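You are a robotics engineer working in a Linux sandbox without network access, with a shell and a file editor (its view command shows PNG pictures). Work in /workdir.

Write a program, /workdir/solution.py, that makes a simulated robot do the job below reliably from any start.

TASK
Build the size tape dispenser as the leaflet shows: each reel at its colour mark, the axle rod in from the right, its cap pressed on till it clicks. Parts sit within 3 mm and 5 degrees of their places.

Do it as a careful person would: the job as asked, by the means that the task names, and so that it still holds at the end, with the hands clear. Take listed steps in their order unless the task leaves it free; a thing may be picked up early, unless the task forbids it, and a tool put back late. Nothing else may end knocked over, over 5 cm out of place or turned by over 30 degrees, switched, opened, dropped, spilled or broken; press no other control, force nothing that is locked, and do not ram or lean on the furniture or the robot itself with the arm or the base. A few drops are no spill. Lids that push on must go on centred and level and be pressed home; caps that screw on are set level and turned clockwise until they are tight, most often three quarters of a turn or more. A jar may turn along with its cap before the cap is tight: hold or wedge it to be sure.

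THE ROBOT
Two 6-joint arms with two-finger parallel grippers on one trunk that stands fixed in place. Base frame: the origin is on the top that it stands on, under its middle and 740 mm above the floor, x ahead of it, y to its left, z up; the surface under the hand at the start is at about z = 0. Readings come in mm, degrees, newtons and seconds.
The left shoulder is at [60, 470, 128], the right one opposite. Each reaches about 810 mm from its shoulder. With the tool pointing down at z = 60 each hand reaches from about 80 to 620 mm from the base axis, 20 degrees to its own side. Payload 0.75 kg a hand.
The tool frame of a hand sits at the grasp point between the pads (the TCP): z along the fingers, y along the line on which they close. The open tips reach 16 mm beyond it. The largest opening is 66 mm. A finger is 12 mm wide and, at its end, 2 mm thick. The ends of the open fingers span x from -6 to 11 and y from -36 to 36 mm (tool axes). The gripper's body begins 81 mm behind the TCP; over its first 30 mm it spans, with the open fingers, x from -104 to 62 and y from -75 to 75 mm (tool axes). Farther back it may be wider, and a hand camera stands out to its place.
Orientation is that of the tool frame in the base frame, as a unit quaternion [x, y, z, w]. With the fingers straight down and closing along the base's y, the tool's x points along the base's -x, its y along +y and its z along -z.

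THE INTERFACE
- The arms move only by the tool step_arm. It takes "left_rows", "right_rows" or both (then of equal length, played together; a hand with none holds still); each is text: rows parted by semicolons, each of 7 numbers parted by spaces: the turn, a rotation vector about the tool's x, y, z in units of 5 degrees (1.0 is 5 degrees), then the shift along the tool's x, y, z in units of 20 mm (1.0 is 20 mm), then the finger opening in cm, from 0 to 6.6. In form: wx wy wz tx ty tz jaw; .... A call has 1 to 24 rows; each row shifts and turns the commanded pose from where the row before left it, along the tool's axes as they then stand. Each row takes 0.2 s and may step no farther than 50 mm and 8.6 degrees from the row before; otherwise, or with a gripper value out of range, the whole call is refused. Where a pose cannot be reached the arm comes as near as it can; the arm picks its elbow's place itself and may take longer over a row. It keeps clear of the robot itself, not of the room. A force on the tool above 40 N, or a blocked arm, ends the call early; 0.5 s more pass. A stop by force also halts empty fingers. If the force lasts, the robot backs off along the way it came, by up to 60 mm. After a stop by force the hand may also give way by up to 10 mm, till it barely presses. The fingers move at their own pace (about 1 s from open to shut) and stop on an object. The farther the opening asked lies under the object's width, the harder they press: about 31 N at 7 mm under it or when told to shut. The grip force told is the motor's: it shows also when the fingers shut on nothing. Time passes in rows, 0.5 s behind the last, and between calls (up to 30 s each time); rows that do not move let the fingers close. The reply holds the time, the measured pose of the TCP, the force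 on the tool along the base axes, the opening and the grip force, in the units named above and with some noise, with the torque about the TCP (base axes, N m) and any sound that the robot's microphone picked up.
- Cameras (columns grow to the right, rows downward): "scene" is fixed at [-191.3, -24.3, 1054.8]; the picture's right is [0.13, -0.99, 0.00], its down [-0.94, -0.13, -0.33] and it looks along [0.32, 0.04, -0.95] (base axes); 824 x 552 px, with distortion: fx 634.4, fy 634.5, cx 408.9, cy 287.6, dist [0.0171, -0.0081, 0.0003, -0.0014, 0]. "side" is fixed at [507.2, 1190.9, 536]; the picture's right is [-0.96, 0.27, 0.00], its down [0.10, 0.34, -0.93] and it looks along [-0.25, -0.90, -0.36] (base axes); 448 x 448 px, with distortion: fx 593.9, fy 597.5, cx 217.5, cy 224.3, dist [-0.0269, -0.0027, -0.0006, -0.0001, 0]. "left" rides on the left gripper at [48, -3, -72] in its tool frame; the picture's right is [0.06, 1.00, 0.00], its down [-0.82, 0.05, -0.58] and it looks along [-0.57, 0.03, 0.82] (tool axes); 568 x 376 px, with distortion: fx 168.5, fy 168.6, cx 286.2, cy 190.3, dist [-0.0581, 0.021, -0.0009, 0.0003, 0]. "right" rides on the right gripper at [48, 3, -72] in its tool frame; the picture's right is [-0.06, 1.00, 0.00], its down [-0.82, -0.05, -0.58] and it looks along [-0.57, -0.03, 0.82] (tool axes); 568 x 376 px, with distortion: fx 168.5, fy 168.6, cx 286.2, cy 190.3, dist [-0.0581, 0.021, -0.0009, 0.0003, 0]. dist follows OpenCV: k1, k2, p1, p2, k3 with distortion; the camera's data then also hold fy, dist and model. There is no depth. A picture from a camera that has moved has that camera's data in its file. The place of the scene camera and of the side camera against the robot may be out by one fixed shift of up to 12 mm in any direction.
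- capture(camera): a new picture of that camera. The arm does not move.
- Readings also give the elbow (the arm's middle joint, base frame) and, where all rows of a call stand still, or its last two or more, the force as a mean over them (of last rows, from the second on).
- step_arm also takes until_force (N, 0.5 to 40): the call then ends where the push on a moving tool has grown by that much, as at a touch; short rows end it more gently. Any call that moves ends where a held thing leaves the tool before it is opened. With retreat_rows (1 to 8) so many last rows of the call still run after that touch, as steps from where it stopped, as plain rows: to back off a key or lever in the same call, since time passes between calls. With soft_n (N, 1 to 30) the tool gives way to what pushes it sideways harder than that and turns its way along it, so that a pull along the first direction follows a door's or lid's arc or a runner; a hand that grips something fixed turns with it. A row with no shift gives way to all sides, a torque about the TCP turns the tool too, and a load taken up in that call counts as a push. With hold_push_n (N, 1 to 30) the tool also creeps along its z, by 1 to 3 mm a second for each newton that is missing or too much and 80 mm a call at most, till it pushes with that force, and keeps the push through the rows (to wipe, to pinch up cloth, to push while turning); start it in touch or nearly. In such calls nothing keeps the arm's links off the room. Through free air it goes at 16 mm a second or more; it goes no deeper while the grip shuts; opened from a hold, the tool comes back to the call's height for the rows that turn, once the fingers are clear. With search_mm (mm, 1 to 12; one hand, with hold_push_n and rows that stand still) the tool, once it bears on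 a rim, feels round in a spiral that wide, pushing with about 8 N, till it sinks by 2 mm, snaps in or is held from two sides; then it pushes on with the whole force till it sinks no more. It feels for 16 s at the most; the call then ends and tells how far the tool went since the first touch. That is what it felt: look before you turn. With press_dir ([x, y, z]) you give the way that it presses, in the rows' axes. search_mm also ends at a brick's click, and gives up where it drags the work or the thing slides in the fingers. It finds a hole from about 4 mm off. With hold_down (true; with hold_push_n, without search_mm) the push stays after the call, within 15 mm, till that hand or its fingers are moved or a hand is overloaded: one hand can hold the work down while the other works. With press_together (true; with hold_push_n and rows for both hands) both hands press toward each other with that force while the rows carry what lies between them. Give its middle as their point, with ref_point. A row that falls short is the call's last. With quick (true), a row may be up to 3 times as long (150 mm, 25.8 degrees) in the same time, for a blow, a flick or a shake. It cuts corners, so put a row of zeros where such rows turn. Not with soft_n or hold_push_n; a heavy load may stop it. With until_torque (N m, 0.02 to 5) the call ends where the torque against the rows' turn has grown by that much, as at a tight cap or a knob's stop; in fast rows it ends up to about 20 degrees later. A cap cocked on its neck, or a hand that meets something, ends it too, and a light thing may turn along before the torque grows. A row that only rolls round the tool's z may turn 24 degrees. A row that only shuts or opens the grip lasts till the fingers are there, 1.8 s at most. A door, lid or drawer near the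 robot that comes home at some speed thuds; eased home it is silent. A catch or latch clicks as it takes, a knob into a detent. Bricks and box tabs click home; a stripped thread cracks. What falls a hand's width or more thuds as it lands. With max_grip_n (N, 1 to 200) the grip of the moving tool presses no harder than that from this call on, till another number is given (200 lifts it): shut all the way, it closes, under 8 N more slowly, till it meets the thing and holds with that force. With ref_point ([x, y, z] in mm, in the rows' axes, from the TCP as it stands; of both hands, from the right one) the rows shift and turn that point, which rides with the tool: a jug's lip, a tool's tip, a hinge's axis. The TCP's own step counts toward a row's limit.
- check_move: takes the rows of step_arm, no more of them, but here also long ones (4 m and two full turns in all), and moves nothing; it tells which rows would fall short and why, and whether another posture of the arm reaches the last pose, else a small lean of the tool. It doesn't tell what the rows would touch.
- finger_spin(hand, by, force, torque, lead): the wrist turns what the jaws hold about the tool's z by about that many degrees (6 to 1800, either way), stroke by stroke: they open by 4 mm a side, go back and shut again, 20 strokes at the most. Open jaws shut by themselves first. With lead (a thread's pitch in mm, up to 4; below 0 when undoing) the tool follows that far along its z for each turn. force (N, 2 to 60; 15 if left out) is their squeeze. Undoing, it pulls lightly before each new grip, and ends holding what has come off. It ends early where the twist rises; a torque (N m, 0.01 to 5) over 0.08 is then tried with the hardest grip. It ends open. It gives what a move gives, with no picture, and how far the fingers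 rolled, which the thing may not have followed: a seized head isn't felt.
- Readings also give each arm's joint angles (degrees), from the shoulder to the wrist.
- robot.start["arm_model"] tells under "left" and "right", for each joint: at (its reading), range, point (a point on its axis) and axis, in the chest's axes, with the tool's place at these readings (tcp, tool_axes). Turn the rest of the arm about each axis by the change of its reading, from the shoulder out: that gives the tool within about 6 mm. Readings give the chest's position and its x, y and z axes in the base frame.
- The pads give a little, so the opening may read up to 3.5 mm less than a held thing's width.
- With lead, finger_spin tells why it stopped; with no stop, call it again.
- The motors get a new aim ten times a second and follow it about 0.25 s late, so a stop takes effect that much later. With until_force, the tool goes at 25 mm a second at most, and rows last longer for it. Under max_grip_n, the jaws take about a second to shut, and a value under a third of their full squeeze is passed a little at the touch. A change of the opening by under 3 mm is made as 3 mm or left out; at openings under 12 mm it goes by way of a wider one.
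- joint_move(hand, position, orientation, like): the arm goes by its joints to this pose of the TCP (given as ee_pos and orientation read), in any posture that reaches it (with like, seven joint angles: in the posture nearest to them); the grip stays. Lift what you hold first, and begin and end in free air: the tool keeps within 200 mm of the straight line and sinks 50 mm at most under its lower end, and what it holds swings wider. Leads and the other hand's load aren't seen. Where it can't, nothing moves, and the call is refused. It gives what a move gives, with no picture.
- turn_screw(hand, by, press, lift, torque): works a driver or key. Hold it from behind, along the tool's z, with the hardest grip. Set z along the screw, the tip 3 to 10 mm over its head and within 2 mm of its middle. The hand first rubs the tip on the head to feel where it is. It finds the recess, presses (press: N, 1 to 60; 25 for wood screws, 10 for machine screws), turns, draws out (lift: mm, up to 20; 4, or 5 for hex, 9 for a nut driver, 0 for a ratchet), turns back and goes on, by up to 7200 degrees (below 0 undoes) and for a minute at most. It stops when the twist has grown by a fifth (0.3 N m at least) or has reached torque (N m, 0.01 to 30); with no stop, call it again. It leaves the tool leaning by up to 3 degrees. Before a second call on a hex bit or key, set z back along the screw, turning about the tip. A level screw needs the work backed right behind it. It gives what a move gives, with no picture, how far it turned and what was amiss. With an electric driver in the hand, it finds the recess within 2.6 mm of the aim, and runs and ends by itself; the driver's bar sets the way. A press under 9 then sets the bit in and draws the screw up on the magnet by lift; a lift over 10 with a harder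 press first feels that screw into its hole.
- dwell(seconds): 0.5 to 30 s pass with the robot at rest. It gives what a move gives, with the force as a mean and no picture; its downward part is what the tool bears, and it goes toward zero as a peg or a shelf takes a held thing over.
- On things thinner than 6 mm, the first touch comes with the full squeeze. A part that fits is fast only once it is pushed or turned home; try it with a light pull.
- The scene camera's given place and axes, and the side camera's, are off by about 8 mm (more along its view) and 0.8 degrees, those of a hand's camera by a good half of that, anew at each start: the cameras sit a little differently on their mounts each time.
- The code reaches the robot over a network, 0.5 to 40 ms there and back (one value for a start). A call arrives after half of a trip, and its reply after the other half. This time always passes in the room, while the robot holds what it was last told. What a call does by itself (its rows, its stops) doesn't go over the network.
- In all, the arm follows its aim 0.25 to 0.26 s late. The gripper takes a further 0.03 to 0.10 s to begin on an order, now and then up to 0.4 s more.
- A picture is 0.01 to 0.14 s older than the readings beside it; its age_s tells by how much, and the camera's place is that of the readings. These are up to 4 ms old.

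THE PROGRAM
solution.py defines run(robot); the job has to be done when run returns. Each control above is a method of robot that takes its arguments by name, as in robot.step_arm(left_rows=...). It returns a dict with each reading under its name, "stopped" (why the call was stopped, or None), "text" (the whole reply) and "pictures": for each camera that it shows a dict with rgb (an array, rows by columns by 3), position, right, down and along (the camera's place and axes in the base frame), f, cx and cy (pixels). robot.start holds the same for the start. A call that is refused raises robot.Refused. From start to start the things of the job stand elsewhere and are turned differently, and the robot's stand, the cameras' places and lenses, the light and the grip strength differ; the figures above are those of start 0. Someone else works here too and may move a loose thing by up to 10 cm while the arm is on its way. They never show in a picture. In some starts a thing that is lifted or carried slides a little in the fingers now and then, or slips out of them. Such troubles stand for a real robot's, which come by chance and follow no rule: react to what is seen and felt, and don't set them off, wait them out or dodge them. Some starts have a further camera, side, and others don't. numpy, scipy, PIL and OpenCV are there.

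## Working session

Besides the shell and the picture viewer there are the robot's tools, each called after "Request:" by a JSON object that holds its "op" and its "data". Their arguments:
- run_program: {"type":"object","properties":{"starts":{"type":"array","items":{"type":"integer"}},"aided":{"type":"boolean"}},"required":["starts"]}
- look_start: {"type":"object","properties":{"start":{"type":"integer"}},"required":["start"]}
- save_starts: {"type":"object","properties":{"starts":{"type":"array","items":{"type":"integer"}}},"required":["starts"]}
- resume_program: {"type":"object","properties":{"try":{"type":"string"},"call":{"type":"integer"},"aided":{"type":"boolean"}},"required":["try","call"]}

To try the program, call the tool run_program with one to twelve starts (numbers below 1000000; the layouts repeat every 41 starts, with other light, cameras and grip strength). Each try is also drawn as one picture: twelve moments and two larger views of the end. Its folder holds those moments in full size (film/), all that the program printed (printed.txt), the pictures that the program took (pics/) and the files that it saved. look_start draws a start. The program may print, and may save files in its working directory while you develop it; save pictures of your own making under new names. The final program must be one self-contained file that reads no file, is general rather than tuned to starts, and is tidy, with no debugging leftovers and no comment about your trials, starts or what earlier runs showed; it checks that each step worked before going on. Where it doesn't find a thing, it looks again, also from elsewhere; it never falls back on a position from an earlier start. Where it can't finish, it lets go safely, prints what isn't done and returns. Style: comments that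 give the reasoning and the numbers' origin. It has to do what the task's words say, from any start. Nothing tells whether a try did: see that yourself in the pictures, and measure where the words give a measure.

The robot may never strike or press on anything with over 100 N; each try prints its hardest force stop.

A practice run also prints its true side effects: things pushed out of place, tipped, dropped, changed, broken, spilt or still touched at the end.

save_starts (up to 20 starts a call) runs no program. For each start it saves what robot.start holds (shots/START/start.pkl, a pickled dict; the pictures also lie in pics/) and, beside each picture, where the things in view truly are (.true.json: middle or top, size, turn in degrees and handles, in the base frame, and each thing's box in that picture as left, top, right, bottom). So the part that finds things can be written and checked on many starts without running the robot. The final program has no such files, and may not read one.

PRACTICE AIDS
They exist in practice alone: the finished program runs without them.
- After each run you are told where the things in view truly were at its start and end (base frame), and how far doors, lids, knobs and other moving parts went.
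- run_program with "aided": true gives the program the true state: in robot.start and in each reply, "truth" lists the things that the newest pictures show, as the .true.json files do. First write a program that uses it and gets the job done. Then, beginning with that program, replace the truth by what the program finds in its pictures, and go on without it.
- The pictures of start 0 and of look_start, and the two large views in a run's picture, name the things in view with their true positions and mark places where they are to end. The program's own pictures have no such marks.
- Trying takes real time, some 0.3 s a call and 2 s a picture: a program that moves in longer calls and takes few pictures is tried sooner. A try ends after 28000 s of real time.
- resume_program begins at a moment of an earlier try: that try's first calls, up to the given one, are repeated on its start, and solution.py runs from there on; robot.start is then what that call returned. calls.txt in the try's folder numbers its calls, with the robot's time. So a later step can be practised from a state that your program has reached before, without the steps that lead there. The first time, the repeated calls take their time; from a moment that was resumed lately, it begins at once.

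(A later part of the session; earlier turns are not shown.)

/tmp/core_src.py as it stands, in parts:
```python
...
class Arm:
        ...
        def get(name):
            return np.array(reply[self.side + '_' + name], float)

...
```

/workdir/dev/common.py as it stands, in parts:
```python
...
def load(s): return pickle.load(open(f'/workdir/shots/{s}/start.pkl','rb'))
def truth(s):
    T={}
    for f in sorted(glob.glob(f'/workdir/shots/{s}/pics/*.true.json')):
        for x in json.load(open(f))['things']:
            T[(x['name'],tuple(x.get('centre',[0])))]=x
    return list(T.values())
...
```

```bash
cd /workdir; cat src/50_arm.py src/60_setup.py
```

```text
# ---------------------------------------------------------------------------
# One arm. Its readings are off by a fixed angle in each joint and a fixed shift,
# which calibrate() finds; all poses given to it or taken from it are true ones.
# ---------------------------------------------------------------------------

class Trouble(Exception):
    """A step did not go as planned."""


class Arm:
    def __init__(self, robot, side):
        self.robot, self.side = robot, side
        self.sign = 1 if side == 'left' else -1
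        self.shoulder = np.array([60.0, 470.0 * self.sign, 128.0])
        self.errors = np.zeros(9)
        self.mount = step_pose(MOUNTS[side])
        self.read(robot.start)
        self.aim, self.jaw = self.q.copy(), OPEN

    def read(self, reply):
        """Takes the joint angles from a reply, refined by the TCP's pose, which has more digits."""
        def get(name):
            return np.array(reply[self.side + '_' + name], float)

        # The third of the seven angles is no joint; the left arm counts its turns the other way.
        q = get('joint angles')[[0, 1, 3, 4, 5, 6]] * [-self.sign, 1, 1, -self.sign, 1, -self.sign]
        T = forward(self.shoulder, q)
        tilt = Rotation.from_quat(get('orientation')) * Rotation.from_matrix(T[:3, :3]).inv()
        off = np.r_[get('ee_pos') - T[:3, 3], np.degrees(tilt.as_rotvec())]
        J, trust = jacobian(self.shoulder, q), np.array([1, 1, 1, 2, 2, 2.0])
        self.q = q + np.linalg.solve((J.T * trust) @ J + 4 * np.eye(6), (J.T * trust) @ off)
        self.gap, self.force = float(get('finger_gap')), get('ft_force')
        self.reply = reply

    def pose_at(self, q, errors=None):
        errors = self.errors if errors is None else errors
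        return forward(self.shoulder + errors[6:], q + errors[:6])

    @property
    def T(self):
        return self.pose_at(self.q)

    def joints_for(self, T, near=None):
        return backward(self.shoulder + self.errors[6:], T, near) - self.errors[:6]

    def room(self, T):
        """How easily the arm takes this pose, roughly in degrees to spare; below 0 it cannot.

        An elbow under 32 degrees is nearly straight and cannot be placed finely, and a
        wrist bent by under 12 degrees has to whirl its forearm about for small turns.
        """
        q = self.joints_for(T)
        return min((q - JOINT_LOW).min() - 6, (JOINT_HIGH - q).min() - 6, q[2] - 32, q[4] - 12)

    def friction(self):
        """How far each joint rests short of its aim, in degrees: a little under what slow sweeps
        show. At the shoulder and the elbow it grows with the arm's overhang."""
        overhang = np.clip(self.q[1], -10, 50) + 10
        return np.array([0.22, 0.24 + 0.011 * overhang, 0.3 + 0.003 * overhang, 0.06, 0.06, 0.15])

    def rows(self, aims):
        """The rows that take the commanded pose through these joint angles."""
        poses = [forward(self.shoulder, q) for q in [self.aim] + list(aims)]
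        steps = [pose_step(inv(A) @ B) for A, B in zip(poses, poses[1:])]
        return ';'.join(' '.join('%.5f' % v for v in np.r_[s[3:] / 5, s[:3] / 20, self.jaw / 10]) for s in steps)

    def send(self, aims, **options):
        for i in range(0, len(aims), 24):
            part = aims[i:i + 24]
            self.read(self.robot.step_arm(**{self.side + '_rows': self.rows(part)}, **options))
            self.aim = part[-1]
            if self.reply['stopped']:
                self.aim = self.q.copy()
                raise Trouble('the %s arm was stopped: %s' % (self.side, self.reply['stopped']))

    def follow(self, path):
        """Moves through joint angles, each aimed past by its friction in the way that it moves."""
        friction, start = self.friction(), self.q
        lead, aims = np.clip(self.aim - start, -friction, friction), []
        for before, q in zip([start] + path, path):
            lead = np.where(np.abs(q - before) > 0.035, friction * np.sign(q - before), lead)
            aims.append(q + lead)
        self.send(self.thinned(aims))
        # The robot does not tell its aim, so it is reckoned anew from where each joint came to
        # rest. A joint that has not broken loose is pushed a little harder next time.
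        asked = path[-1] - start
        stuck = (np.abs(asked) > 0.035) & (np.sign(asked) * (self.q - start) < 0.025)
        self.aim = self.q + lead * np.where(stuck, 0.75, 1)

    def thinned(self, aims):
        """The same way with more steps wherever one is longer than a row may be."""
        result = []
        for a, b in zip([self.aim] + aims, aims):
            step = pose_step(inv(forward(self.shoulder, a)) @ forward(self.shoulder, b))
            n = int(max(norm(step[:3]) / 42, norm(step[3:]) / 7.6)) + 1
            result += list(np.linspace(a, b, n + 1)[1:])
        return result

    def line(self, T, pace=30.0):
        """Straight to T, at pace mm a row at most."""
        start, path = self.T, [self.q]
        step = pose_step(inv(start) @ T)
        n = int(max(norm(step[:3]), 4.3 * norm(step[3:])) / pace) + 1
        for i in range(n):
            P = between(start, T, (i + 1) / n)
            path.append(self.joints_for(P, path[-1]))
            if norm((self.pose_at(path[-1]) - P)[:3, 3]) > 1 or path[-1][2] < 20:
                raise Trouble('the %s arm cannot reach %s' % (self.side, P[:3, 3].round()))
        self.follow(path[1:])

    def settle(self, T, tolerance=0.6, points=((0, 0, 0),), tries=7):
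        """Corrects till the points (tool axes) lie within tolerance of where T puts them."""
        for attempt in range(tries + 1):
            miss = norm(apply(self.T, points) - apply(T, points), axis=1).max()
            if attempt == tries or miss < tolerance and angle_between(self.T[:3, 0], T[:3, 0]) < 1:
                return miss
            self.line(T)

    def swing(self, T, floor=0.0):
        """To T by the joints, lifted where the TCP would sag below floor."""
        end = self.joints_for(T)
        way = [self.pose_at(q) for q in np.linspace(self.q, end, 13)]
        steps = np.array([pose_step(inv(A) @ B) for A, B in zip(way, way[1:])])
        n = int(12 * max(norm(steps[:, :3], axis=1).max() / 36, norm(steps[:, 3:], axis=1).max() / 7)) + 2
        path = []
        for share in np.linspace(0, 1, n + 1)[1:]:
            q = self.q + (end - self.q) * (share - 0.06 * np.sin(2 * np.pi * share))
            P = self.pose_at(q)
            sag = min(floor, T[2, 3], self.T[2, 3]) - P[2, 3]
            path.append(self.joints_for(shift(z=sag) @ P, q) if sag > 0 else q)
        self.follow(path)

    def travel(self, T, height=130.0):
        """To T over the top of everything: up to height, across, and down."""
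        if self.T[2, 3] < height - 8:
            self.line(self.raised(self.T, height))
        above = self.raised(T, height)
        self.swing(above, height)
        if T[2, 3] < height:
            self.line(T)

    def raised(self, T, height):
        """T lifted to height, and drawn toward the shoulder if it is out of reach there."""
        return self.within_reach(shift(z=max(height - T[2, 3], 0)) @ T)

    def within_reach(self, T):
        for _ in range(60):
            if self.joints_for(T)[2] > 26:
                break
            T = shift(*4 * unit((self.shoulder - T[:3, 3])[:2])) @ T
        return T

    def park(self):
        """Out of the other arm's way and out of the scene camera's view."""
        self.travel(shift(290, 490 * self.sign, 210) @ DOWN, 150)

    def grip(self, jaw, **options):
        self.jaw = float(np.clip(jaw, 0, OPEN))
        self.send([self.aim], **options)

    def picture(self):
        self.read(self.robot.dwell(seconds=0.5))
        pic = Picture(self.robot.capture(camera=self.side)['pictures'][self.side])
        pic.q, pic.gap = self.q, self.gap
        return self.place(pic)

    def place(self, pic):
        """Puts a picture of this hand's camera where the arm was when it was taken."""
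        pic.tool = self.pose_at(pic.q)
        pic.pivot, pic.T = pic.tool.copy(), pic.tool @ self.mount
        pic.sigma, pic.blind = np.array([0.8, 0.8, 0.8, 0.3, 0.3, 0.3]), finger_mask(pic, self.mount)
        return pic

    def view_of(self, point, facing, distance):
        """The pose that shows point from distance, in the part of the picture clear of the fingers."""
        sight = self.mount[:3, 3] + distance * unit([-0.25, 0, 0.97])
        return self.within_reach(pose(np.asarray(point) - facing[:3, :3] @ sight, facing[:3, :3]))


def as_felt(pic, T):
    """A pose found by a fit, relative to the hand as its arm reckons it. Steering by
    this cancels what is left of the arm's errors near that place."""
    return pic.tool @ inv(pic.pivot) @ T


# ---------------------------------------------------------------------------
# Calibration: both hands look at the base from several sides.
# ---------------------------------------------------------------------------

# For the left hand: turn about the upright, pitch, sideways lean, distance and opening.
CALIBRATION_VIEWS = ((0, 0, -10, 210, OPEN), (0, 15, -25, 150, 40), (30, -20, 0, 160, OPEN),
                     (-45, 0, 0, 140, 52), (-90, -30, 0, 150, OPEN), (-120, 10, 0, 150, 40),
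                     (-80, 20, 0, 140, OPEN), (0, -15, -20, 140, OPEN))


def level_pose(x, y, yaw):
    return shift(x, y) @ turn('z', yaw)


def flattened(T):
    return level_pose(T[0, 3], T[1, 3], yaw_of(T))


def solve_errors(arms, views, base):
    """The arms' errors and the base's pose that explain the views best, and the worst miss in mm."""
    usual = np.tile([1.5, 0.6, 0.6, 3.0, 1.2, 2.0, 3.0, 3.0, 3.0], 2)

    def misses(x):
        return [pose_step(inv(level_pose(*x[18:]) @ camera @ inv(arm.mount))
                          @ arm.pose_at(q, x[9 * arms.index(arm):][:9])) for arm, q, camera, _ in views]

    def residuals(x):
        return np.concatenate([trust @ miss for (_, _, _, trust), miss in zip(views, misses(x))] + [x[:18] / usual])

    x = np.r_[arms[0].errors, arms[1].errors, base[0, 3], base[1, 3], yaw_of(base)]
    x = least_squares(residuals, x, loss='soft_l1', f_scale=2.0).x
    arms[0].errors, arms[1].errors = x[:9], x[9:18]
    return level_pose(*x[18:]), norm(np.array(misses(x))[:, :3], axis=1).max()


def calibrate(arms, base):
    """Finds the cameras' mounts and the arms' errors. Gives the base's pose, or None if it failed."""
    views, worst = [], 0.0
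    for arm in arms:
        pictures = []
        for yaw, pitch, lean, distance, jaw in CALIBRATION_VIEWS:
            facing = turn('x', lean * arm.sign) @ turn('z', yaw * arm.sign) @ turn('y', pitch) @ DOWN
            T = arm.view_of(apply(base, (0, 20 * arm.sign, 20)), facing, distance)
            arm.jaw = jaw
            # 112 mm clears the dividers in their holder even while the arm is still uncertain.
            arm.swing(arm.raised(T, 112 if abs(T[1, 3] - base[1, 3]) > 75 else 85), 112)
            pic = arm.picture()
            pictures.append(pic)
            if len(pictures) in (1, 3, len(CALIBRATION_VIEWS)):
                for old in pictures:
                    old.blind[:] = False
                arm.mount = find_mount(pictures, step_pose(MOUNTS[arm.side]))
                arm.place(pic)
            known = sum(view[0] is arm for view in views)
            doubt = np.array([6, 6, 6, 3, 3, 3.0]) / (1 + min(known, 2))
            body = Body(BASE, base)
            if known == 0:
                for _, seen in spot(pic, BASE, base, 21, 130, range(-20, 21, 4), 3.0, 1):
                    pic.move(base @ inv(seen))
            pic.sigma = doubt
            search(pic, [body])
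            fit([pic], [body], (4, 3, 2, 1.5))
            trace('calib', pic, [body])
            if body.seen > 150 and body.match > 0.55:
                noise = pic.covariance + np.diag([0.3, 0.3, 0.3, 0.12, 0.12, 0.12]) ** 2
                views.append((arm, pic.q, inv(base) @ pic.T, np.linalg.cholesky(inv(noise)).T))
                base, worst = solve_errors(arms, views, base)
        arm.park()
        note('calibrated', arm.side, len(views), worst, arm.errors, arm.mount[:3, 3], base[:2, 3], yaw_of(base))
        if sum(view[0] is arm for view in views) < 5:
            return None
    return base if worst < 3.0 else None
```

```bash
cd /workdir; cat dev/debug.py dev/exp2.py dev/exp3.py dev/core.py dev/common.py dev/build.sh
```

```text
# ---- development only ----
import pickle, time, os
from PIL import Image
np.set_printoptions(precision=2, suppress=True, linewidth=220)
DEV = dict(n=0, calls=0, time=0, truth=None)
def note(*a):
    print('[%d %ds]' % (DEV['calls'], DEV['time']), *[('%.2f' % x if isinstance(x, (float, np.floating)) else x) for x in a], flush=True)
def trace(tag, pics, bodies, ground='table'):
    pics = pics if isinstance(pics, list) else [pics]
    DEV['n'] += 1
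    os.makedirs('tr', exist_ok=True)
    names = {id(v): k for k, v in globals().items() if isinstance(v, Shape)}
    names.update({id(v): 'REELS["%s"]' % k for k, v in REELS.items()})
    def on(b): return None if b.on is None else ('p', pics.index(b.on)) if b.on in pics else ('b', bodies.index(b.on)) if b.on in bodies else None
    pickle.dump(dict(tag=tag, ground=ground, pics=[{k: v for k, v in p.__dict__.items() if k not in ('features', '_tints', 'blind', 'rgb')} | dict(blind=np.packbits(p.blind), png=cv2.imencode('.png', p.rgb)[1]) for p in pics],
                     bodies=[dict(shape=names.get(id(b.shape)) or b.shape.__dict__, T=b.T, sigma=b.sigma, used=b.used, on=on(b), seen=b.seen, match=b.match) for b in bodies], truth=DEV['truth']), open('tr/%03d.pkl' % DEV['n'], 'wb'))
    note('  #%d' % DEV['n'], tag, ' '.join('%s %d/%.2f' % (names.get(id(b.shape), '?')[:10].replace('REELS["', ''), b.seen, b.match) for b in bodies if b.used))
class Spy:
    def __init__(self, robot): self._r = robot; self.start = robot.start; self.Refused = robot.Refused
    def __getattr__(self, name):
        f = getattr(self._r, name)
        def call(**k):
            r = f(**k); DEV['calls'] += 1
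            DEV['time'] = r.get('time', DEV['time'])
            if r.get('truth'): DEV['truth'] = r['truth']
            extra = {a: b for a, b in r.items() if not a.startswith(('left_', 'right_', 'chest', 'left joints', 'right joints')) and a not in ('text', 'time', 'truth', 'pictures') and b}
            if extra: note('   reply', name, extra)
            return r
        return call
def run(robot):
    robot=Spy(robot)
    arms=[Arm(robot,'left'),Arm(robot,'right')]
    for a in arms: a.park()
    pic=Picture(robot.capture(camera='scene')['pictures']['scene'])
    f=spot(pic,BASE,shift(300,0,0),21,250,range(-45,46,5),4,1)
    note(f[0][0],f[0][1][:2,3],yaw_of(f[0][1]),[(s,T[:2,3]) for s,T in spot(pic,FULL_HOLDER,shift(300,280,0),45,250,range(-30,31,5),3,3)])
    base=calibrate(arms,f[0][1])
    rng=np.random.default_rng(0)
    for a in arms:
        for P in ((300,60*a.sign,130),(250,300*a.sign,130)):
            T0=a.within_reach(shift(*P)@DOWN);a.travel(T0)
            for i in range(5):
                T=shift(*rng.normal(size=3)*3)@T0;E=[]
                for k in range(6):
                    a.line(T);E.append(norm(apply(a.T,(0,0,50))-apply(T,(0,0,50))))
                note(a.side,np.array(E))
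            E=[]
            for k in range(8):
                T=shift(z=-3)@T;a.line(T);E.append((apply(a.T,(0,0,50))-apply(T,(0,0,50))).round(1).tolist())
            note('down',E)
        a.park()
def run(robot):
    robot=Spy(robot)
    a=Arm(robot,'left');T=shift(300,150,150)@DOWN
    a.swing(T)
    for k in range(3): a.line(T)
    a.send([a.q.copy()])
    def test(name,rows,n=10,**k):
        Q=[];F=[];P=[]
        for i in range(n):
            r=robot.dwell(seconds=0.7) if rows is None else robot.step_arm(left_rows=rows[i%len(rows)],**k)
            a.read(r);Q.append(a.q);F.append(a.force);P.append(a.T[:3,3])
        Q=np.array(Q);print(name,'q sd',np.diff(Q,axis=0).std(0)/1.41,'p sd',np.diff(P,axis=0).std(0)/1.41,'F sd',np.diff(F,axis=0).std(0)/1.41,'\n   j4',(Q[:,4]-Q[0,4]).round(2),'drift',np.array(P[-1])-P[0])
    Z='0 0 0 0 0 0 6.6'
    test('dwell',None);test('zero',[Z]);test('tiny',['0 0 0 0.001 0 0 6.6','0 0 0 -0.001 0 0 6.6'])
    test('.2mm',['0 0 0 0.01 0 0 6.6','0 0 0 -0.01 0 0 6.6'],14)
    test('1mm back',['0 0 0 0.05 0 0 6.6;0 0 0 -0.05 0 0 6.6'],14)
    test('1mm back+5z',['0 0 0 0.05 0 0 6.6;0 0 0 -0.05 0 0 6.6'+(';'+Z)*5],14)
    test('zero',[Z])
    test('10mm back',['0 0 0 0 0 -0.5 6.6;0 0 0 0 0 0.5 6.6'],14)
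    test('10mm back slow',[';'.join(['0 0 0 0 0 -0.5 6.6']+['0 0 0 0 0 0.05 6.6']*10)],14)
    test('10mm back until',[';'.join(['0 0 0 0 0 -0.5 6.6']+['0 0 0 0 0 0.25 6.6']*2)],14,until_force=39)
    test('zero',[Z])
import glob,types,sys
src=''.join(open(f).read() for f in sorted(glob.glob('/workdir/src/[1-9]*.py')))
open('/tmp/core_src.py','w').write(src)
exec(compile(src,'/tmp/core_src.py','exec'),globals())
def overlay(pic,bodies,sc=3,box=None,ground='table',gain=1.3):
    owner,points,across,step=visible_edges(pic,bodies,ground)
    uv=pic.project(points);off,w=nearest_edges(pic,uv,across,step,1.5)
    if box is None:
        lo=np.maximum(uv.min(0)-15,0).astype(int);hi=np.minimum(uv.max(0)+15,[pic.width,pic.height]).astype(int)
    else: lo=np.array(box[:2]);hi=np.array(box[2:])
    im=cv2.resize(pic.rgb[lo[1]:hi[1],lo[0]:hi[0]],None,fx=sc,fy=sc,interpolation=cv2.INTER_CUBIC)
    im=np.ascontiguousarray((255*(im/255.)**(1/gain)).astype(np.uint8))
    for p,o,k in zip((uv-lo+.5)*sc-.5,off,w):
        c=(0,255,0) if k>.3 and abs(o)<.9 else (255,0,255)
        cv2.circle(im,(int(p[0]*16),int(p[1]*16)),16,c,-1,cv2.LINE_AA,4)
    return im
import pickle,numpy as np,cv2,json,glob
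from PIL import Image
def load(s): return pickle.load(open(f'/workdir/shots/{s}/start.pkl','rb'))
def truth(s):
    T={}
    for f in sorted(glob.glob(f'/workdir/shots/{s}/pics/*.true.json')):
        for x in json.load(open(f))['things']:
            T[(x['name'],tuple(x.get('centre',[0])))]=x
    return list(T.values())
def proj(p,P):
    P=np.asarray(P,float)-p['position']
    x=P@p['right'];y=P@p['down'];z=P@p['along']
    x=x/z;y=y/z
    k1,k2,p1,p2,k3=p['dist'];r2=x*x+y*y
    g=1+k1*r2+k2*r2*r2+k3*r2**3
    return np.stack([p['f']*(x*g+2*p1*x*y+p2*(r2+2*x*x))+p['cx'],p['fy']*(y*g+p1*(r2+2*y*y)+2*p2*x*y)+p['cy']],-1)
def rect(p,o,u,v,w,h,res):
    U,V=np.meshgrid(np.arange(0,w,res),np.arange(0,h,res))
    P=np.asarray(o,float)+U[...,None]*np.asarray(u,float)+V[...,None]*np.asarray(v,float)
    uv=proj(p,P).astype(np.float32)
    return cv2.remap(p['rgb'],uv[...,0],uv[...,1],cv2.INTER_CUBIC)
def mont(ims,nc,path,sc=1.0,lab=None):
    ims=[cv2.resize(i,None,fx=sc,fy=sc,interpolation=cv2.INTER_CUBIC if sc>1 else cv2.INTER_AREA) if sc!=1 else i.copy() for i in ims]
    H=max(i.shape[0] for i in ims);W=max(i.shape[1] for i in ims)
    out=np.zeros((H*((len(ims)+nc-1)//nc),W*nc,3),np.uint8)
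    for k,i in enumerate(ims):
        i=np.ascontiguousarray(i)
        cv2.putText(i,str(lab[k] if lab else k),(3,16),0,0.6,(255,255,0),1)
        out[k//nc*H:k//nc*H+i.shape[0],k%nc*W:k%nc*W+i.shape[1]]=i
    Image.fromarray(out).save('/workdir/v/'+path)
def crop(im,x0,y0,x1,y1,sc,gain=1.0,grid=20):
    c=cv2.resize(im[y0:y1,x0:x1],None,fx=sc,fy=sc,interpolation=cv2.INTER_CUBIC)
    c=np.ascontiguousarray((255*(c/255.)**(1/gain)).astype(np.uint8))
    if grid:
        for x in range(-(-x0//grid)*grid,x1,grid):
            X=int((x-x0+0.5)*sc); cv2.line(c,(X,0),(X,8),(0,255,255),1); cv2.putText(c,str(x),(X-12,20),0,0.35,(0,255,255),1)
        for y in range(-(-y0//grid)*grid,y1,grid):
            Y=int((y-y0+0.5)*sc); cv2.line(c,(0,Y),(8,Y),(0,255,255),1); cv2.putText(c,str(y),(10,Y+4),0,0.35,(0,255,255),1)
    return c
def save(im,n): Image.fromarray(im).save('/workdir/v/'+n)
from scipy.spatial.transform import Rotation as Rot
from scipy.optimize import least_squares
from scipy.ndimage import map_coordinates,gaussian_filter
np.set_printoptions(precision=2,suppress=True,linewidth=200)
def campose(p):
    T=np.eye(4);T[:3,:3]=Rot.from_matrix(np.c_[p['right'],p['down'],p['along']]).as_matrix();T[:3,3]=p['position'];return T
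def withpose(p,T):
    q=dict(p);q['right'],q['down'],q['along']=T[:3,:3].T;q['position']=T[:3,3];return q
def delta(x):
    T=np.eye(4);T[:3,:3]=Rot.from_rotvec(np.radians(x[3:6])).as_matrix();T[:3,3]=x[:3];return T
def pnp(p,P,uv,T0=None):
    T0=campose(p) if T0 is None else T0
    r=least_squares(lambda x:(proj(withpose(p,T0@delta(x)),P)-uv).ravel(),np.zeros(6))
    return withpose(p,T0@delta(r.x)),r
def ticks(im,x0,y0,res,sx=1,sy=1,step=10):
    im=np.ascontiguousarray(im)
    for v in range(-600,600,step):
        X=int(round((v-x0)*sx/res));Y=int(round((v-y0)*sy/res))
        if 0<=X<im.shape[1]: cv2.line(im,(X,0),(X,8),(0,255,255),1); cv2.putText(im,str(v),(X-10,20),0,0.35,(0,255,255),1)
        if 0<=Y<im.shape[0]: cv2.line(im,(0,Y),(8,Y),(0,255,255),1); cv2.putText(im,str(v),(10,Y+4),0,0.35,(0,255,255),1)
    return im
def plot(series,xl,yl,size=(300,260),title=''):
    W,H=size;im=np.full((H,W,3),255,np.uint8)
    X=lambda x:int(np.clip((x-xl[0])/(xl[1]-xl[0]),0,1)*(W-1));Y=lambda y:int((1-np.clip((y-yl[0])/(yl[1]-yl[0]),0,1))*(H-1))
    for f in np.linspace(0,1,7):
        x=xl[0]+f*(xl[1]-xl[0]);y=yl[0]+f*(yl[1]-yl[0])
        cv2.line(im,(X(x),0),(X(x),H),(215,215,215));cv2.line(im,(0,Y(y)),(W,Y(y)),(215,215,215))
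        cv2.putText(im,'%.3g'%x,(X(x)+1,H-3),0,.3,(0,0,0));cv2.putText(im,'%.3g'%y,(1,Y(y)-2),0,.3,(0,0,0))
    for (x,y),col in zip(series,[(255,0,0),(0,150,0),(0,0,255),(200,0,200),(0,170,170),(150,100,0)]*5):
        for a,b in zip(x,y): cv2.circle(im,(X(a),Y(b)),2,col,-1)
    cv2.putText(im,title,(50,14),0,.4,(0,0,0));return im
#!/bin/bash
# build.sh extra.py : sources + debugging + extra
cd /workdir; cat src/[1-9]*.py dev/debug.py ${1:+dev/$1} > solution.py; python -m py_compile solution.py && echo built
```

View /workdir/start0/pics/000_scene.png

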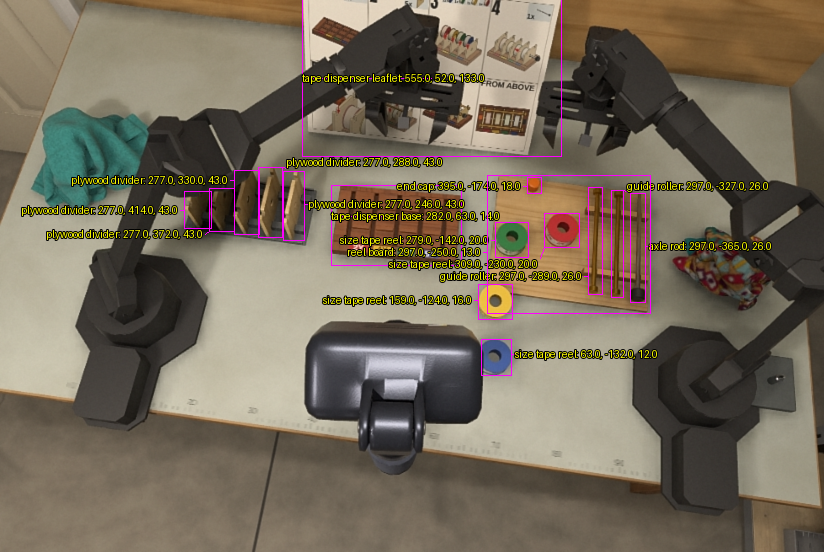

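View /workdir/start0/pics/000_side.png

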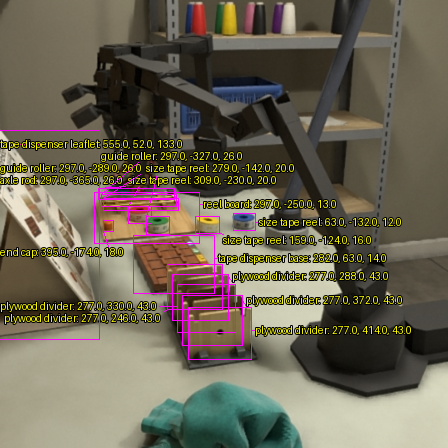

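```bash
cd /workdir; ls runs runs/008_start6 runs/008_start6/tr v | head -150; python -c "
import json,glob
f=sorted(glob.glob('shots/0/pics/*scene*.true.json'))[0]
d=json.load(open(f))
print(d.keys())
for t in d['things']: print(t)
"
```

```text
runs:
003_start5
004_start5
005_start3
006_start38
006_start8
007_start3
007_start8
008_start28
008_start38
008_start6
009_start3

runs/008_start6:
calls.txt
film
film.png
pics
printed.txt
solution.py
tr

runs/008_start6/tr:
001.pkl
002.pkl
003.pkl
004.pkl
005.pkl
006.pkl
007.pkl
008.pkl
009.pkl
010.pkl
011.pkl
012.pkl
013.pkl
014.pkl
015.pkl
016.pkl

v:
a.png
b.png
leaf.png
m0.png
m1.png
dict_keys(['time_s', 'things'])
{'name': 'tape dispenser base', 'centre': [282.0, 63.0, 14.0], 'size': [220.0, 128.0, 27.0], 'yaw': -87.0, 'tilt': 0, 'foot_top_z': [0.0, 27.0], 'box': [331, 185, 461, 265]}
{'name': 'plywood divider', 'centre': [277.0, 414.0, 43.0], 'size': [6.0, 100.0, 75.0], 'yaw': -90.0, 'tilt': 0, 'foot_top_z': [5.0, 80.0], 'box': [184, 191, 211, 228]}
{'name': 'plywood divider', 'centre': [277.0, 372.0, 43.0], 'size': [6.0, 100.0, 75.0], 'yaw': -90.0, 'tilt': 0, 'foot_top_z': [5.0, 80.0], 'box': [209, 188, 234, 231]}
{'name': 'plywood divider', 'centre': [277.0, 330.0, 43.0], 'size': [6.0, 100.0, 75.0], 'yaw': -90.0, 'tilt': 0, 'foot_top_z': [5.0, 80.0], 'box': [234, 170, 259, 234]}
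{'name': 'plywood divider', 'centre': [277.0, 288.0, 43.0], 'size': [6.0, 100.0, 75.0], 'yaw': -90.0, 'tilt': 0, 'foot_top_z': [5.0, 80.0], 'box': [258, 167, 282, 237]}
{'name': 'plywood divider', 'centre': [277.0, 246.0, 43.0], 'size': [6.0, 100.0, 75.0], 'yaw': -90.0, 'tilt': 0, 'foot_top_z': [5.0, 80.0], 'box': [283, 171, 304, 240]}
{'name': 'size tape reel', 'centre': [309.0, -230.0, 20.0], 'size': [56.0, 56.0, 24.0], 'yaw': -90.0, 'tilt': 0, 'foot_top_z': [8.0, 32.0], 'box': [544, 213, 579, 247]}
{'name': 'size tape reel', 'centre': [159.0, -124.0, 16.0], 'size': [56.0, 56.0, 24.0], 'yaw': -130.0, 'tilt': 9, 'foot_top_z': [-2.0, 35.0], 'box': [478, 284, 512, 319]}
{'name': 'size tape reel', 'centre': [279.0, -142.0, 20.0], 'size': [56.0, 56.0, 24.0], 'yaw': 60.0, 'tilt': 0, 'foot_top_z': [8.0, 32.0], 'box': [495, 222, 528, 257]}
{'name': 'size tape reel', 'centre': [63.0, -132.0, 12.0], 'size': [56.0, 56.0, 24.0], 'yaw': 30.0, 'tilt': 0, 'foot_top_z': [0.0, 24.0], 'box': [481, 339, 511, 375]}
{'name': 'axle rod', 'centre': [297.0, -365.0, 26.0], 'size': [24.0, 24.0, 206.0], 'yaw': -90.0, 'tilt': 90, 'foot_top_z': [12.0, 40.0], 'box': [630, 193, 645, 302]}
{'name': 'guide roller', 'centre': [297.0, -289.0, 26.0], 'size': [16.0, 16.0, 200.0], 'yaw': -90.0, 'tilt': 90, 'foot_top_z': [17.0, 35.0], 'box': [588, 187, 602, 294]}
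{'name': 'guide roller', 'centre': [297.0, -327.0, 26.0], 'size': [16.0, 16.0, 200.0], 'yaw': -90.0, 'tilt': 90, 'foot_top_z': [17.0, 35.0], 'box': [611, 190, 623, 297]}
{'name': 'end cap', 'centre': [395.0, -174.0, 18.0], 'size': [22.0, 22.0, 20.0], 'yaw': -56.0, 'tilt': 0, 'foot_top_z': [8.0, 28.0], 'box': [527, 177, 541, 193]}
{'name': 'reel board', 'centre': [297.0, -250.0, 13.0], 'size': [280.0, 230.0, 26.0], 'yaw': -90.0, 'tilt': 0, 'foot_top_z': [0.0, 26.0], 'box': [487, 175, 650, 313]}
{'name': 'tape dispenser leaflet', 'centre': [555.0, 52.0, 133.0], 'size': [420.0, 193.0, 265.0], 'yaw': -89.0, 'tilt': 0, 'foot_top_z': [0.0, 265.0], 'box': [302, -3, 561, 156]}
```

View /workdir/v/leaf.png

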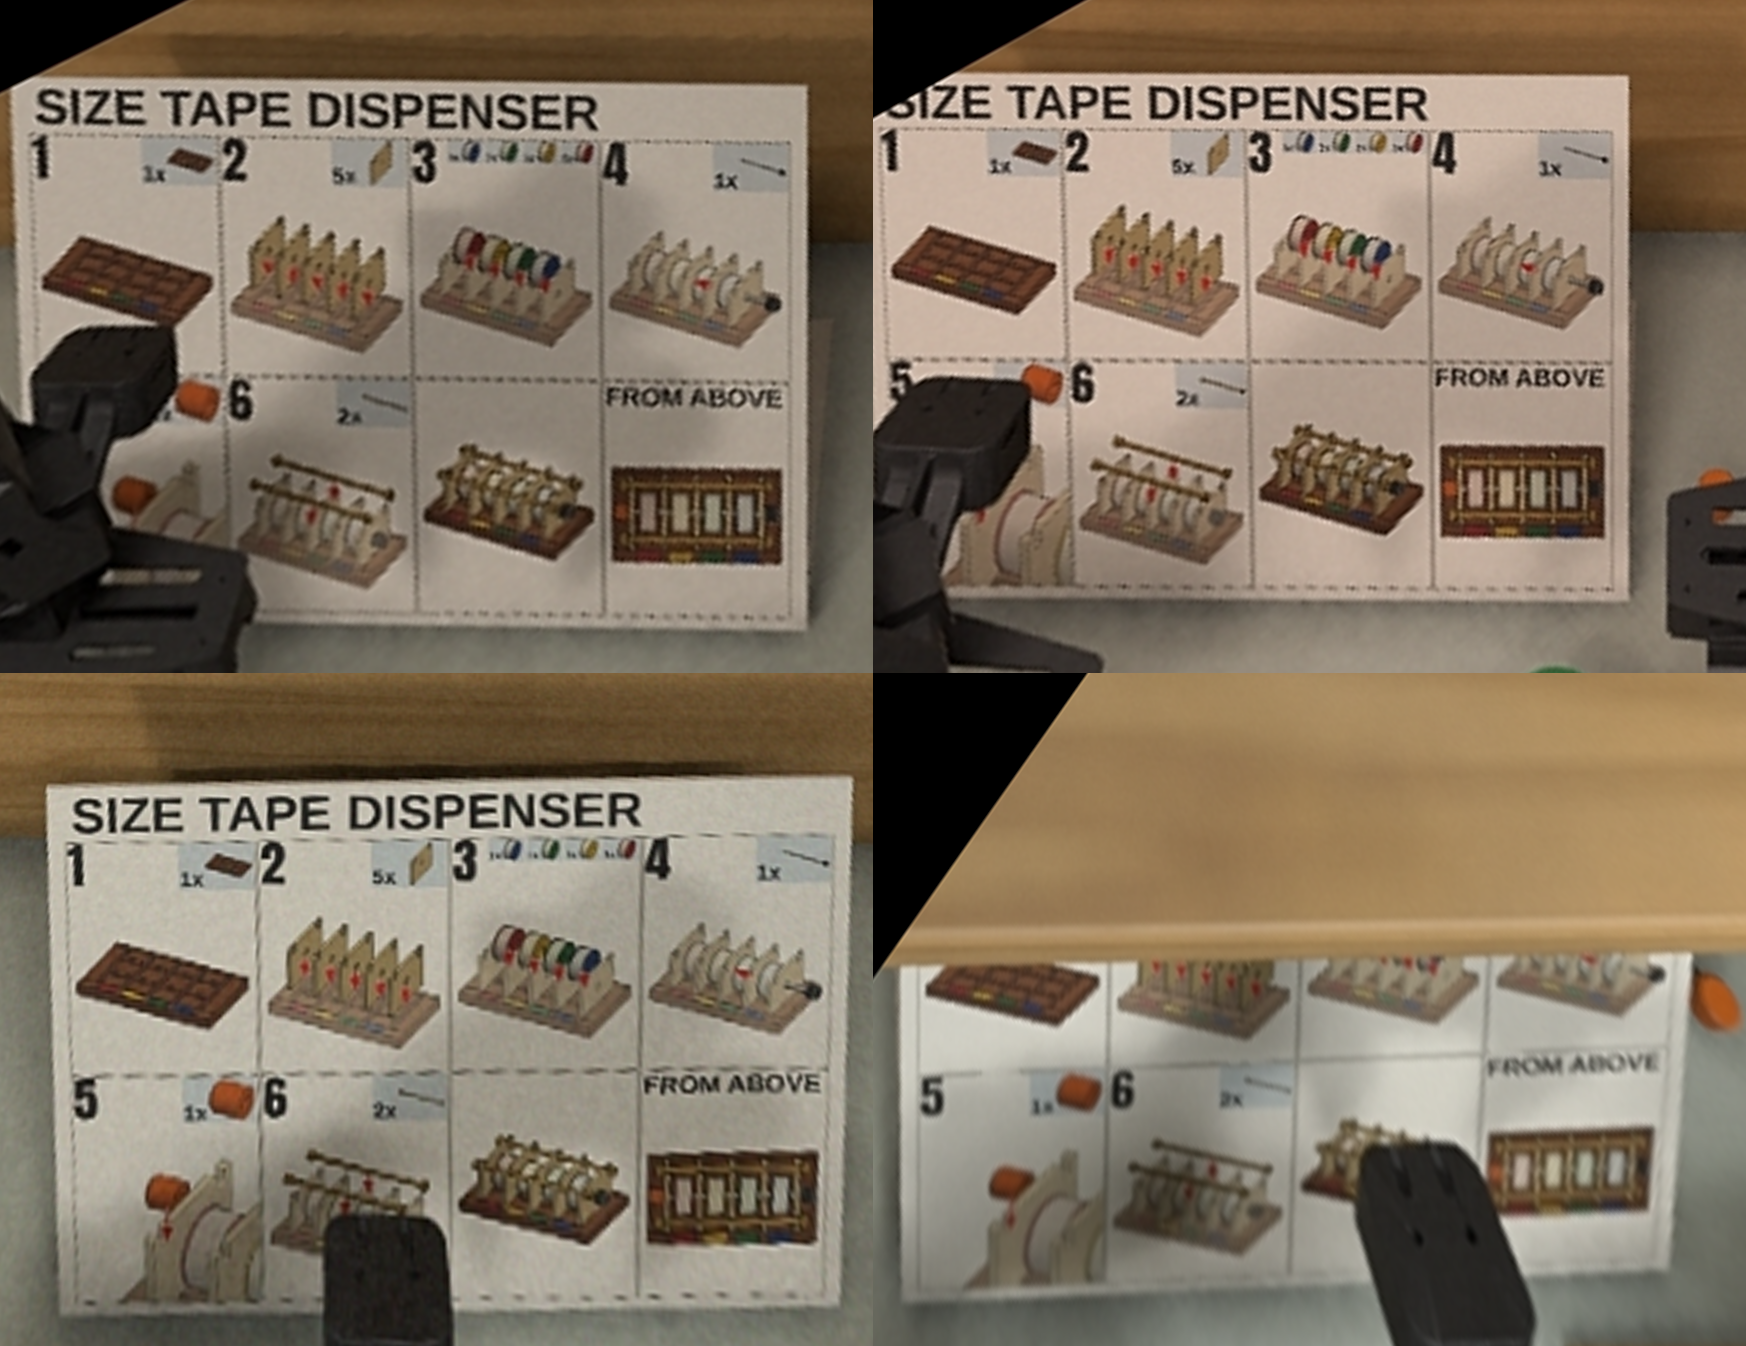

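```bash
cd /workdir; python - <<'E'
import pickle,numpy as np
np.set_printoptions(precision=0,suppress=True,linewidth=220)
import sys; sys.path.insert(0,'dev')
from common import *
for s in range(40):
    try: T=truth(s)
    except Exception as e: continue
    d={}
    for t in T: d.setdefault(t['name'],[]).append(t)
    b=d['tape dispenser base'][0]
    dv=d['plywood divider']
    f=lambda t:'(%d,%d)'%tuple(t['centre'][:2])
    print(s,'base',f(b),int(b['yaw']+90),'hold',(int(np.mean([t['centre'][0] for t in dv])),int(np.mean([t['centre'][1] for t in dv]))),int(dv[0]['yaw']+90),'reels',''.join(f(t)+('t' if t['tilt'] else '') for t in d['size tape reel']),'cap',''.join(f(t) for t in d.get('end cap',[])),'rod',f(d['axle rod'][0]),'leaf',f(d['tape dispenser leaflet'][0]))
E
```

```text
0 base (282,63) 3 hold (277, 330) 0 reels (309,-230)(159,-124)t(279,-142)(63,-132) cap (395,-174) rod (297,-365) leaf (555,52)
1 base (281,75) 7 hold (277, 330) 0 reels (309,-230)(197,-132)(309,-148)(225,-230) cap (545,-183) rod (297,-365) leaf (533,71)
2 base (279,19) 9 hold (277, 280) 0 reels (296,-285)(165,-178)t(302,-203)(212,-279) cap (472,-306) rod (275,-419) leaf (538,23)
3 base (337,0) 0 hold (327, 280) 0 reels (359,-280)(292,-162)(399,-186)(275,-280) cap (546,-251) rod (347,-415) leaf (581,9)Traceback (most recent call last):
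  File "<stdin>", line 13, in <module>
KeyError: 'tape dispenser leaflet'
```

```bash
cd /workdir; cat > dev/layouts.py <<'E'
import sys; sys.path.insert(0,'/workdir/dev')
from common import *
def layout(s):
    d={}
    for t in truth(s): d.setdefault(t['name'],[]).append(t)
    return d
if __name__=='__main__':
  for s in range(40):
    d=layout(s)
    b=d['tape dispenser base'][0]
    dv=d['plywood divider']
    f=lambda t:'(%d,%d)'%tuple(t['centre'][:2])
    print(s,f(b),int(b['yaw']+90),'H',(int(np.mean([t['centre'][0] for t in dv])),int(np.mean([t['centre'][1] for t in dv]))),int(dv[0]['yaw']+90),'R',''.join(f(t)+('t' if t['tilt'] else '') for t in d['size tape reel']),'C',''.join(f(t) for t in d.get('end cap',[])),'rod',f(d['axle rod'][0]),'L',''.join(f(t) for t in d.get('tape dispenser leaflet',[])))
E
python dev/layouts.py
```

```text
0 (282,63) 3 H (277, 330) 0 R (309,-230)(159,-124)t(279,-142)(63,-132) C (395,-174) rod (297,-365) L (555,52)
1 (281,75) 7 H (277, 330) 0 R (309,-230)(197,-132)(309,-148)(225,-230) C (545,-183) rod (297,-365) L (533,71)
2 (279,19) 9 H (277, 280) 0 R (296,-285)(165,-178)t(302,-203)(212,-279) C (472,-306) rod (275,-419) L (538,23)
3 (337,0) 0 H (327, 280) 0 R (359,-280)(292,-162)(399,-186)(275,-280) C (546,-251) rod (347,-415) L (581,9)
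4 (337,50) 0 H (324, 324) -3 R (348,-227)(270,-140)(424,-122)(264,-222) C (558,-209) rod (327,-362) L 
5 (328,25) 4 H (329, 285) -11 R (359,-280)(275,-198)(359,-198)(110,-212) C (421,-303) rod (347,-415) L (596,13)
6 (278,-61) -6 H (277, 230) 0 R (309,-330)(225,-248)(384,-247)(225,-330) C (483,-411) rod (297,-465) L 
7 (281,-43) 12 H (278, 235) -12 R (309,-330)(185,-210)t(309,-248)(225,-330) C (439,-305) rod (297,-465) L (541,-50)
8 (287,50) 0 H (277, 330) 0 R (309,-230)(217,-123)(339,-113)(225,-230) C (463,-168) rod (297,-365) L (542,80)
9 (282,4) 3 H (272, 289) -5 R (312,-275)(34,-153)(309,-193)(215,-262) C (372,-253) rod (304,-410) L (550,-19)
10 (336,19) -9 H (320, 285) -2 R (363,-275)(149,-201)(363,-193)(277,-219) C (458,-287) rod (351,-411) L (593,11)
11 (337,4) 0 H (331, 274) -20 R (359,-280)(275,-198)(359,-198)(275,-280) C (520,-268) rod (347,-415) L (577,26)
12 (334,5) 13 H (327, 280) 0 R (346,-283)(251,-184)(328,-182)(262,-289) C (436,-226) rod (343,-419) L (601,-15)
13 (337,0) 0 H (327, 280) 0 R (371,-286)(67,-192)(345,-205)(147,-195) C (430,-264) rod (360,-421) L (590,-10)
14 (337,0) 0 H (323, 282) 0 R (359,-280)(205,-106)(400,-168)(86,-169) C (425,-282) rod (347,-415) L (605,-17)
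15 (278,26) 1 H (275, 276) 0 R (309,-280)(170,-194)t(282,-150)t(56,-201) C (408,-294) rod (297,-415) L (555,22)
16 (331,-17) -4 H (327, 280) 0 R (354,-277)(266,-198)(425,-189)(270,-280) C (615,-257) rod (347,-413) L (585,25)
17 (331,24) 2 H (320, 288) -5 R (359,-280)(194,-92)(359,-198)(268,-262) C (495,-256) rod (347,-415) L (588,10)
18 (280,73) -5 H (267, 338) -15 R (309,-230)(219,-106)t(343,-106)t(225,-230) C (522,-226) rod (297,-365) L (542,23)
19 (285,4) -1 H (279, 274) -14 R (307,-279)(129,-119)(283,-181)(223,-277) C (399,-263) rod (292,-414) L 
20 (330,12) 10 H (327, 280) 0 R (355,-277)(305,-189)(423,-162)(272,-273) C (442,-289) rod (337,-412) L 
21 (333,-15) 0 H (327, 280) 0 R (350,-278)(260,-202)(362,-195)(266,-284) C (572,-244) rod (347,-414) L (599,30)
22 (337,0) 0 H (321, 270) -1 R (359,-280)(201,-151)(367,-181)(219,-243)t C (456,-243) rod (347,-415) L 
23 (336,20) -5 H (327, 280) 0 R (350,-286)(269,-172)(349,-204)(266,-287) C (485,-297) rod (340,-422) L (600,30)
24 (334,21) 1 H (327, 280) 0 R (359,-280)(205,-128)(359,-198)(275,-280) C (499,-267) rod (347,-415) L (592,-1)
25 (278,-10) 2 H (277, 280) 0 R (309,-280)(225,-198)(317,-174)(225,-280) C (450,-296) rod (297,-415) L 
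26 (337,0) 0 H (324, 276) -1 R (359,-280)(176,-164)(359,-198)(275,-280) C (442,-271) rod (347,-415) L (595,-8)
27 (331,76) 7 H (327, 330) 0 R (347,-226)(256,-151)(339,-144)(263,-233) C (506,-271) rod (347,-361) L (589,45)
28 (330,14) 26 H (327, 280) 0 R (358,-285)(242,-213)(343,-197)(275,-290) C (455,-264) rod (354,-421) L (597,-4)
29 (335,12) -3 H (322, 278) -1 R (359,-280)(308,-161)(430,-169)(275,-280) C (564,-242) rod (347,-415) L (585,14)
30 (328,17) 6 H (327, 280) 0 R (359,-280)(217,-219)t(330,-178)(94,-234) C (432,-240) rod (347,-415) L (598,-13)
31 (278,44) -18 H (277, 330) 0 R (297,-226)(214,-143)(298,-144)(213,-225) C (517,-264) rod (283,-361) L (519,33)
32 (337,0) 0 H (321, 291) -2 R (359,-280)(96,-121)(359,-198)(111,-318) C (420,-273) rod (347,-415) L (600,16)
33 (337,0) 0 H (321, 289) -1 R (359,-280)(275,-198)(401,-178)(275,-280) C (561,-256) rod (347,-415) L (603,2)
34 (331,16) -7 H (327, 280) 0 R (357,-277)(270,-160)(392,-183)(273,-269) C (453,-269) rod (333,-410) L (600,-3)
35 (329,6) -2 H (324, 286) 0 R (367,-284)(279,-186)(361,-168)(283,-286) C (426,-305) rod (358,-420) L (603,-22)
36 (330,-9) -1 H (327, 280) 0 R (359,-280)(275,-198)(359,-198)(99,-304) C (456,-268) rod (347,-415) L (583,9)
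37 (328,-8) 2 H (316, 275) -11 R (359,-280)(290,-175)(399,-181)(275,-280) C (540,-300) rod (347,-415) L (604,-16)
38 (287,0) 0 H (275, 282) -3 R (309,-280)(96,-138)(320,-173)(225,-280) C (370,-287) rod (297,-415) L (544,-7)
39 (335,20) -6 H (326, 287) 0 R (352,-284)(174,-122)(353,-168)(269,-288) C (452,-261) rod (348,-420) L (588,19)
```

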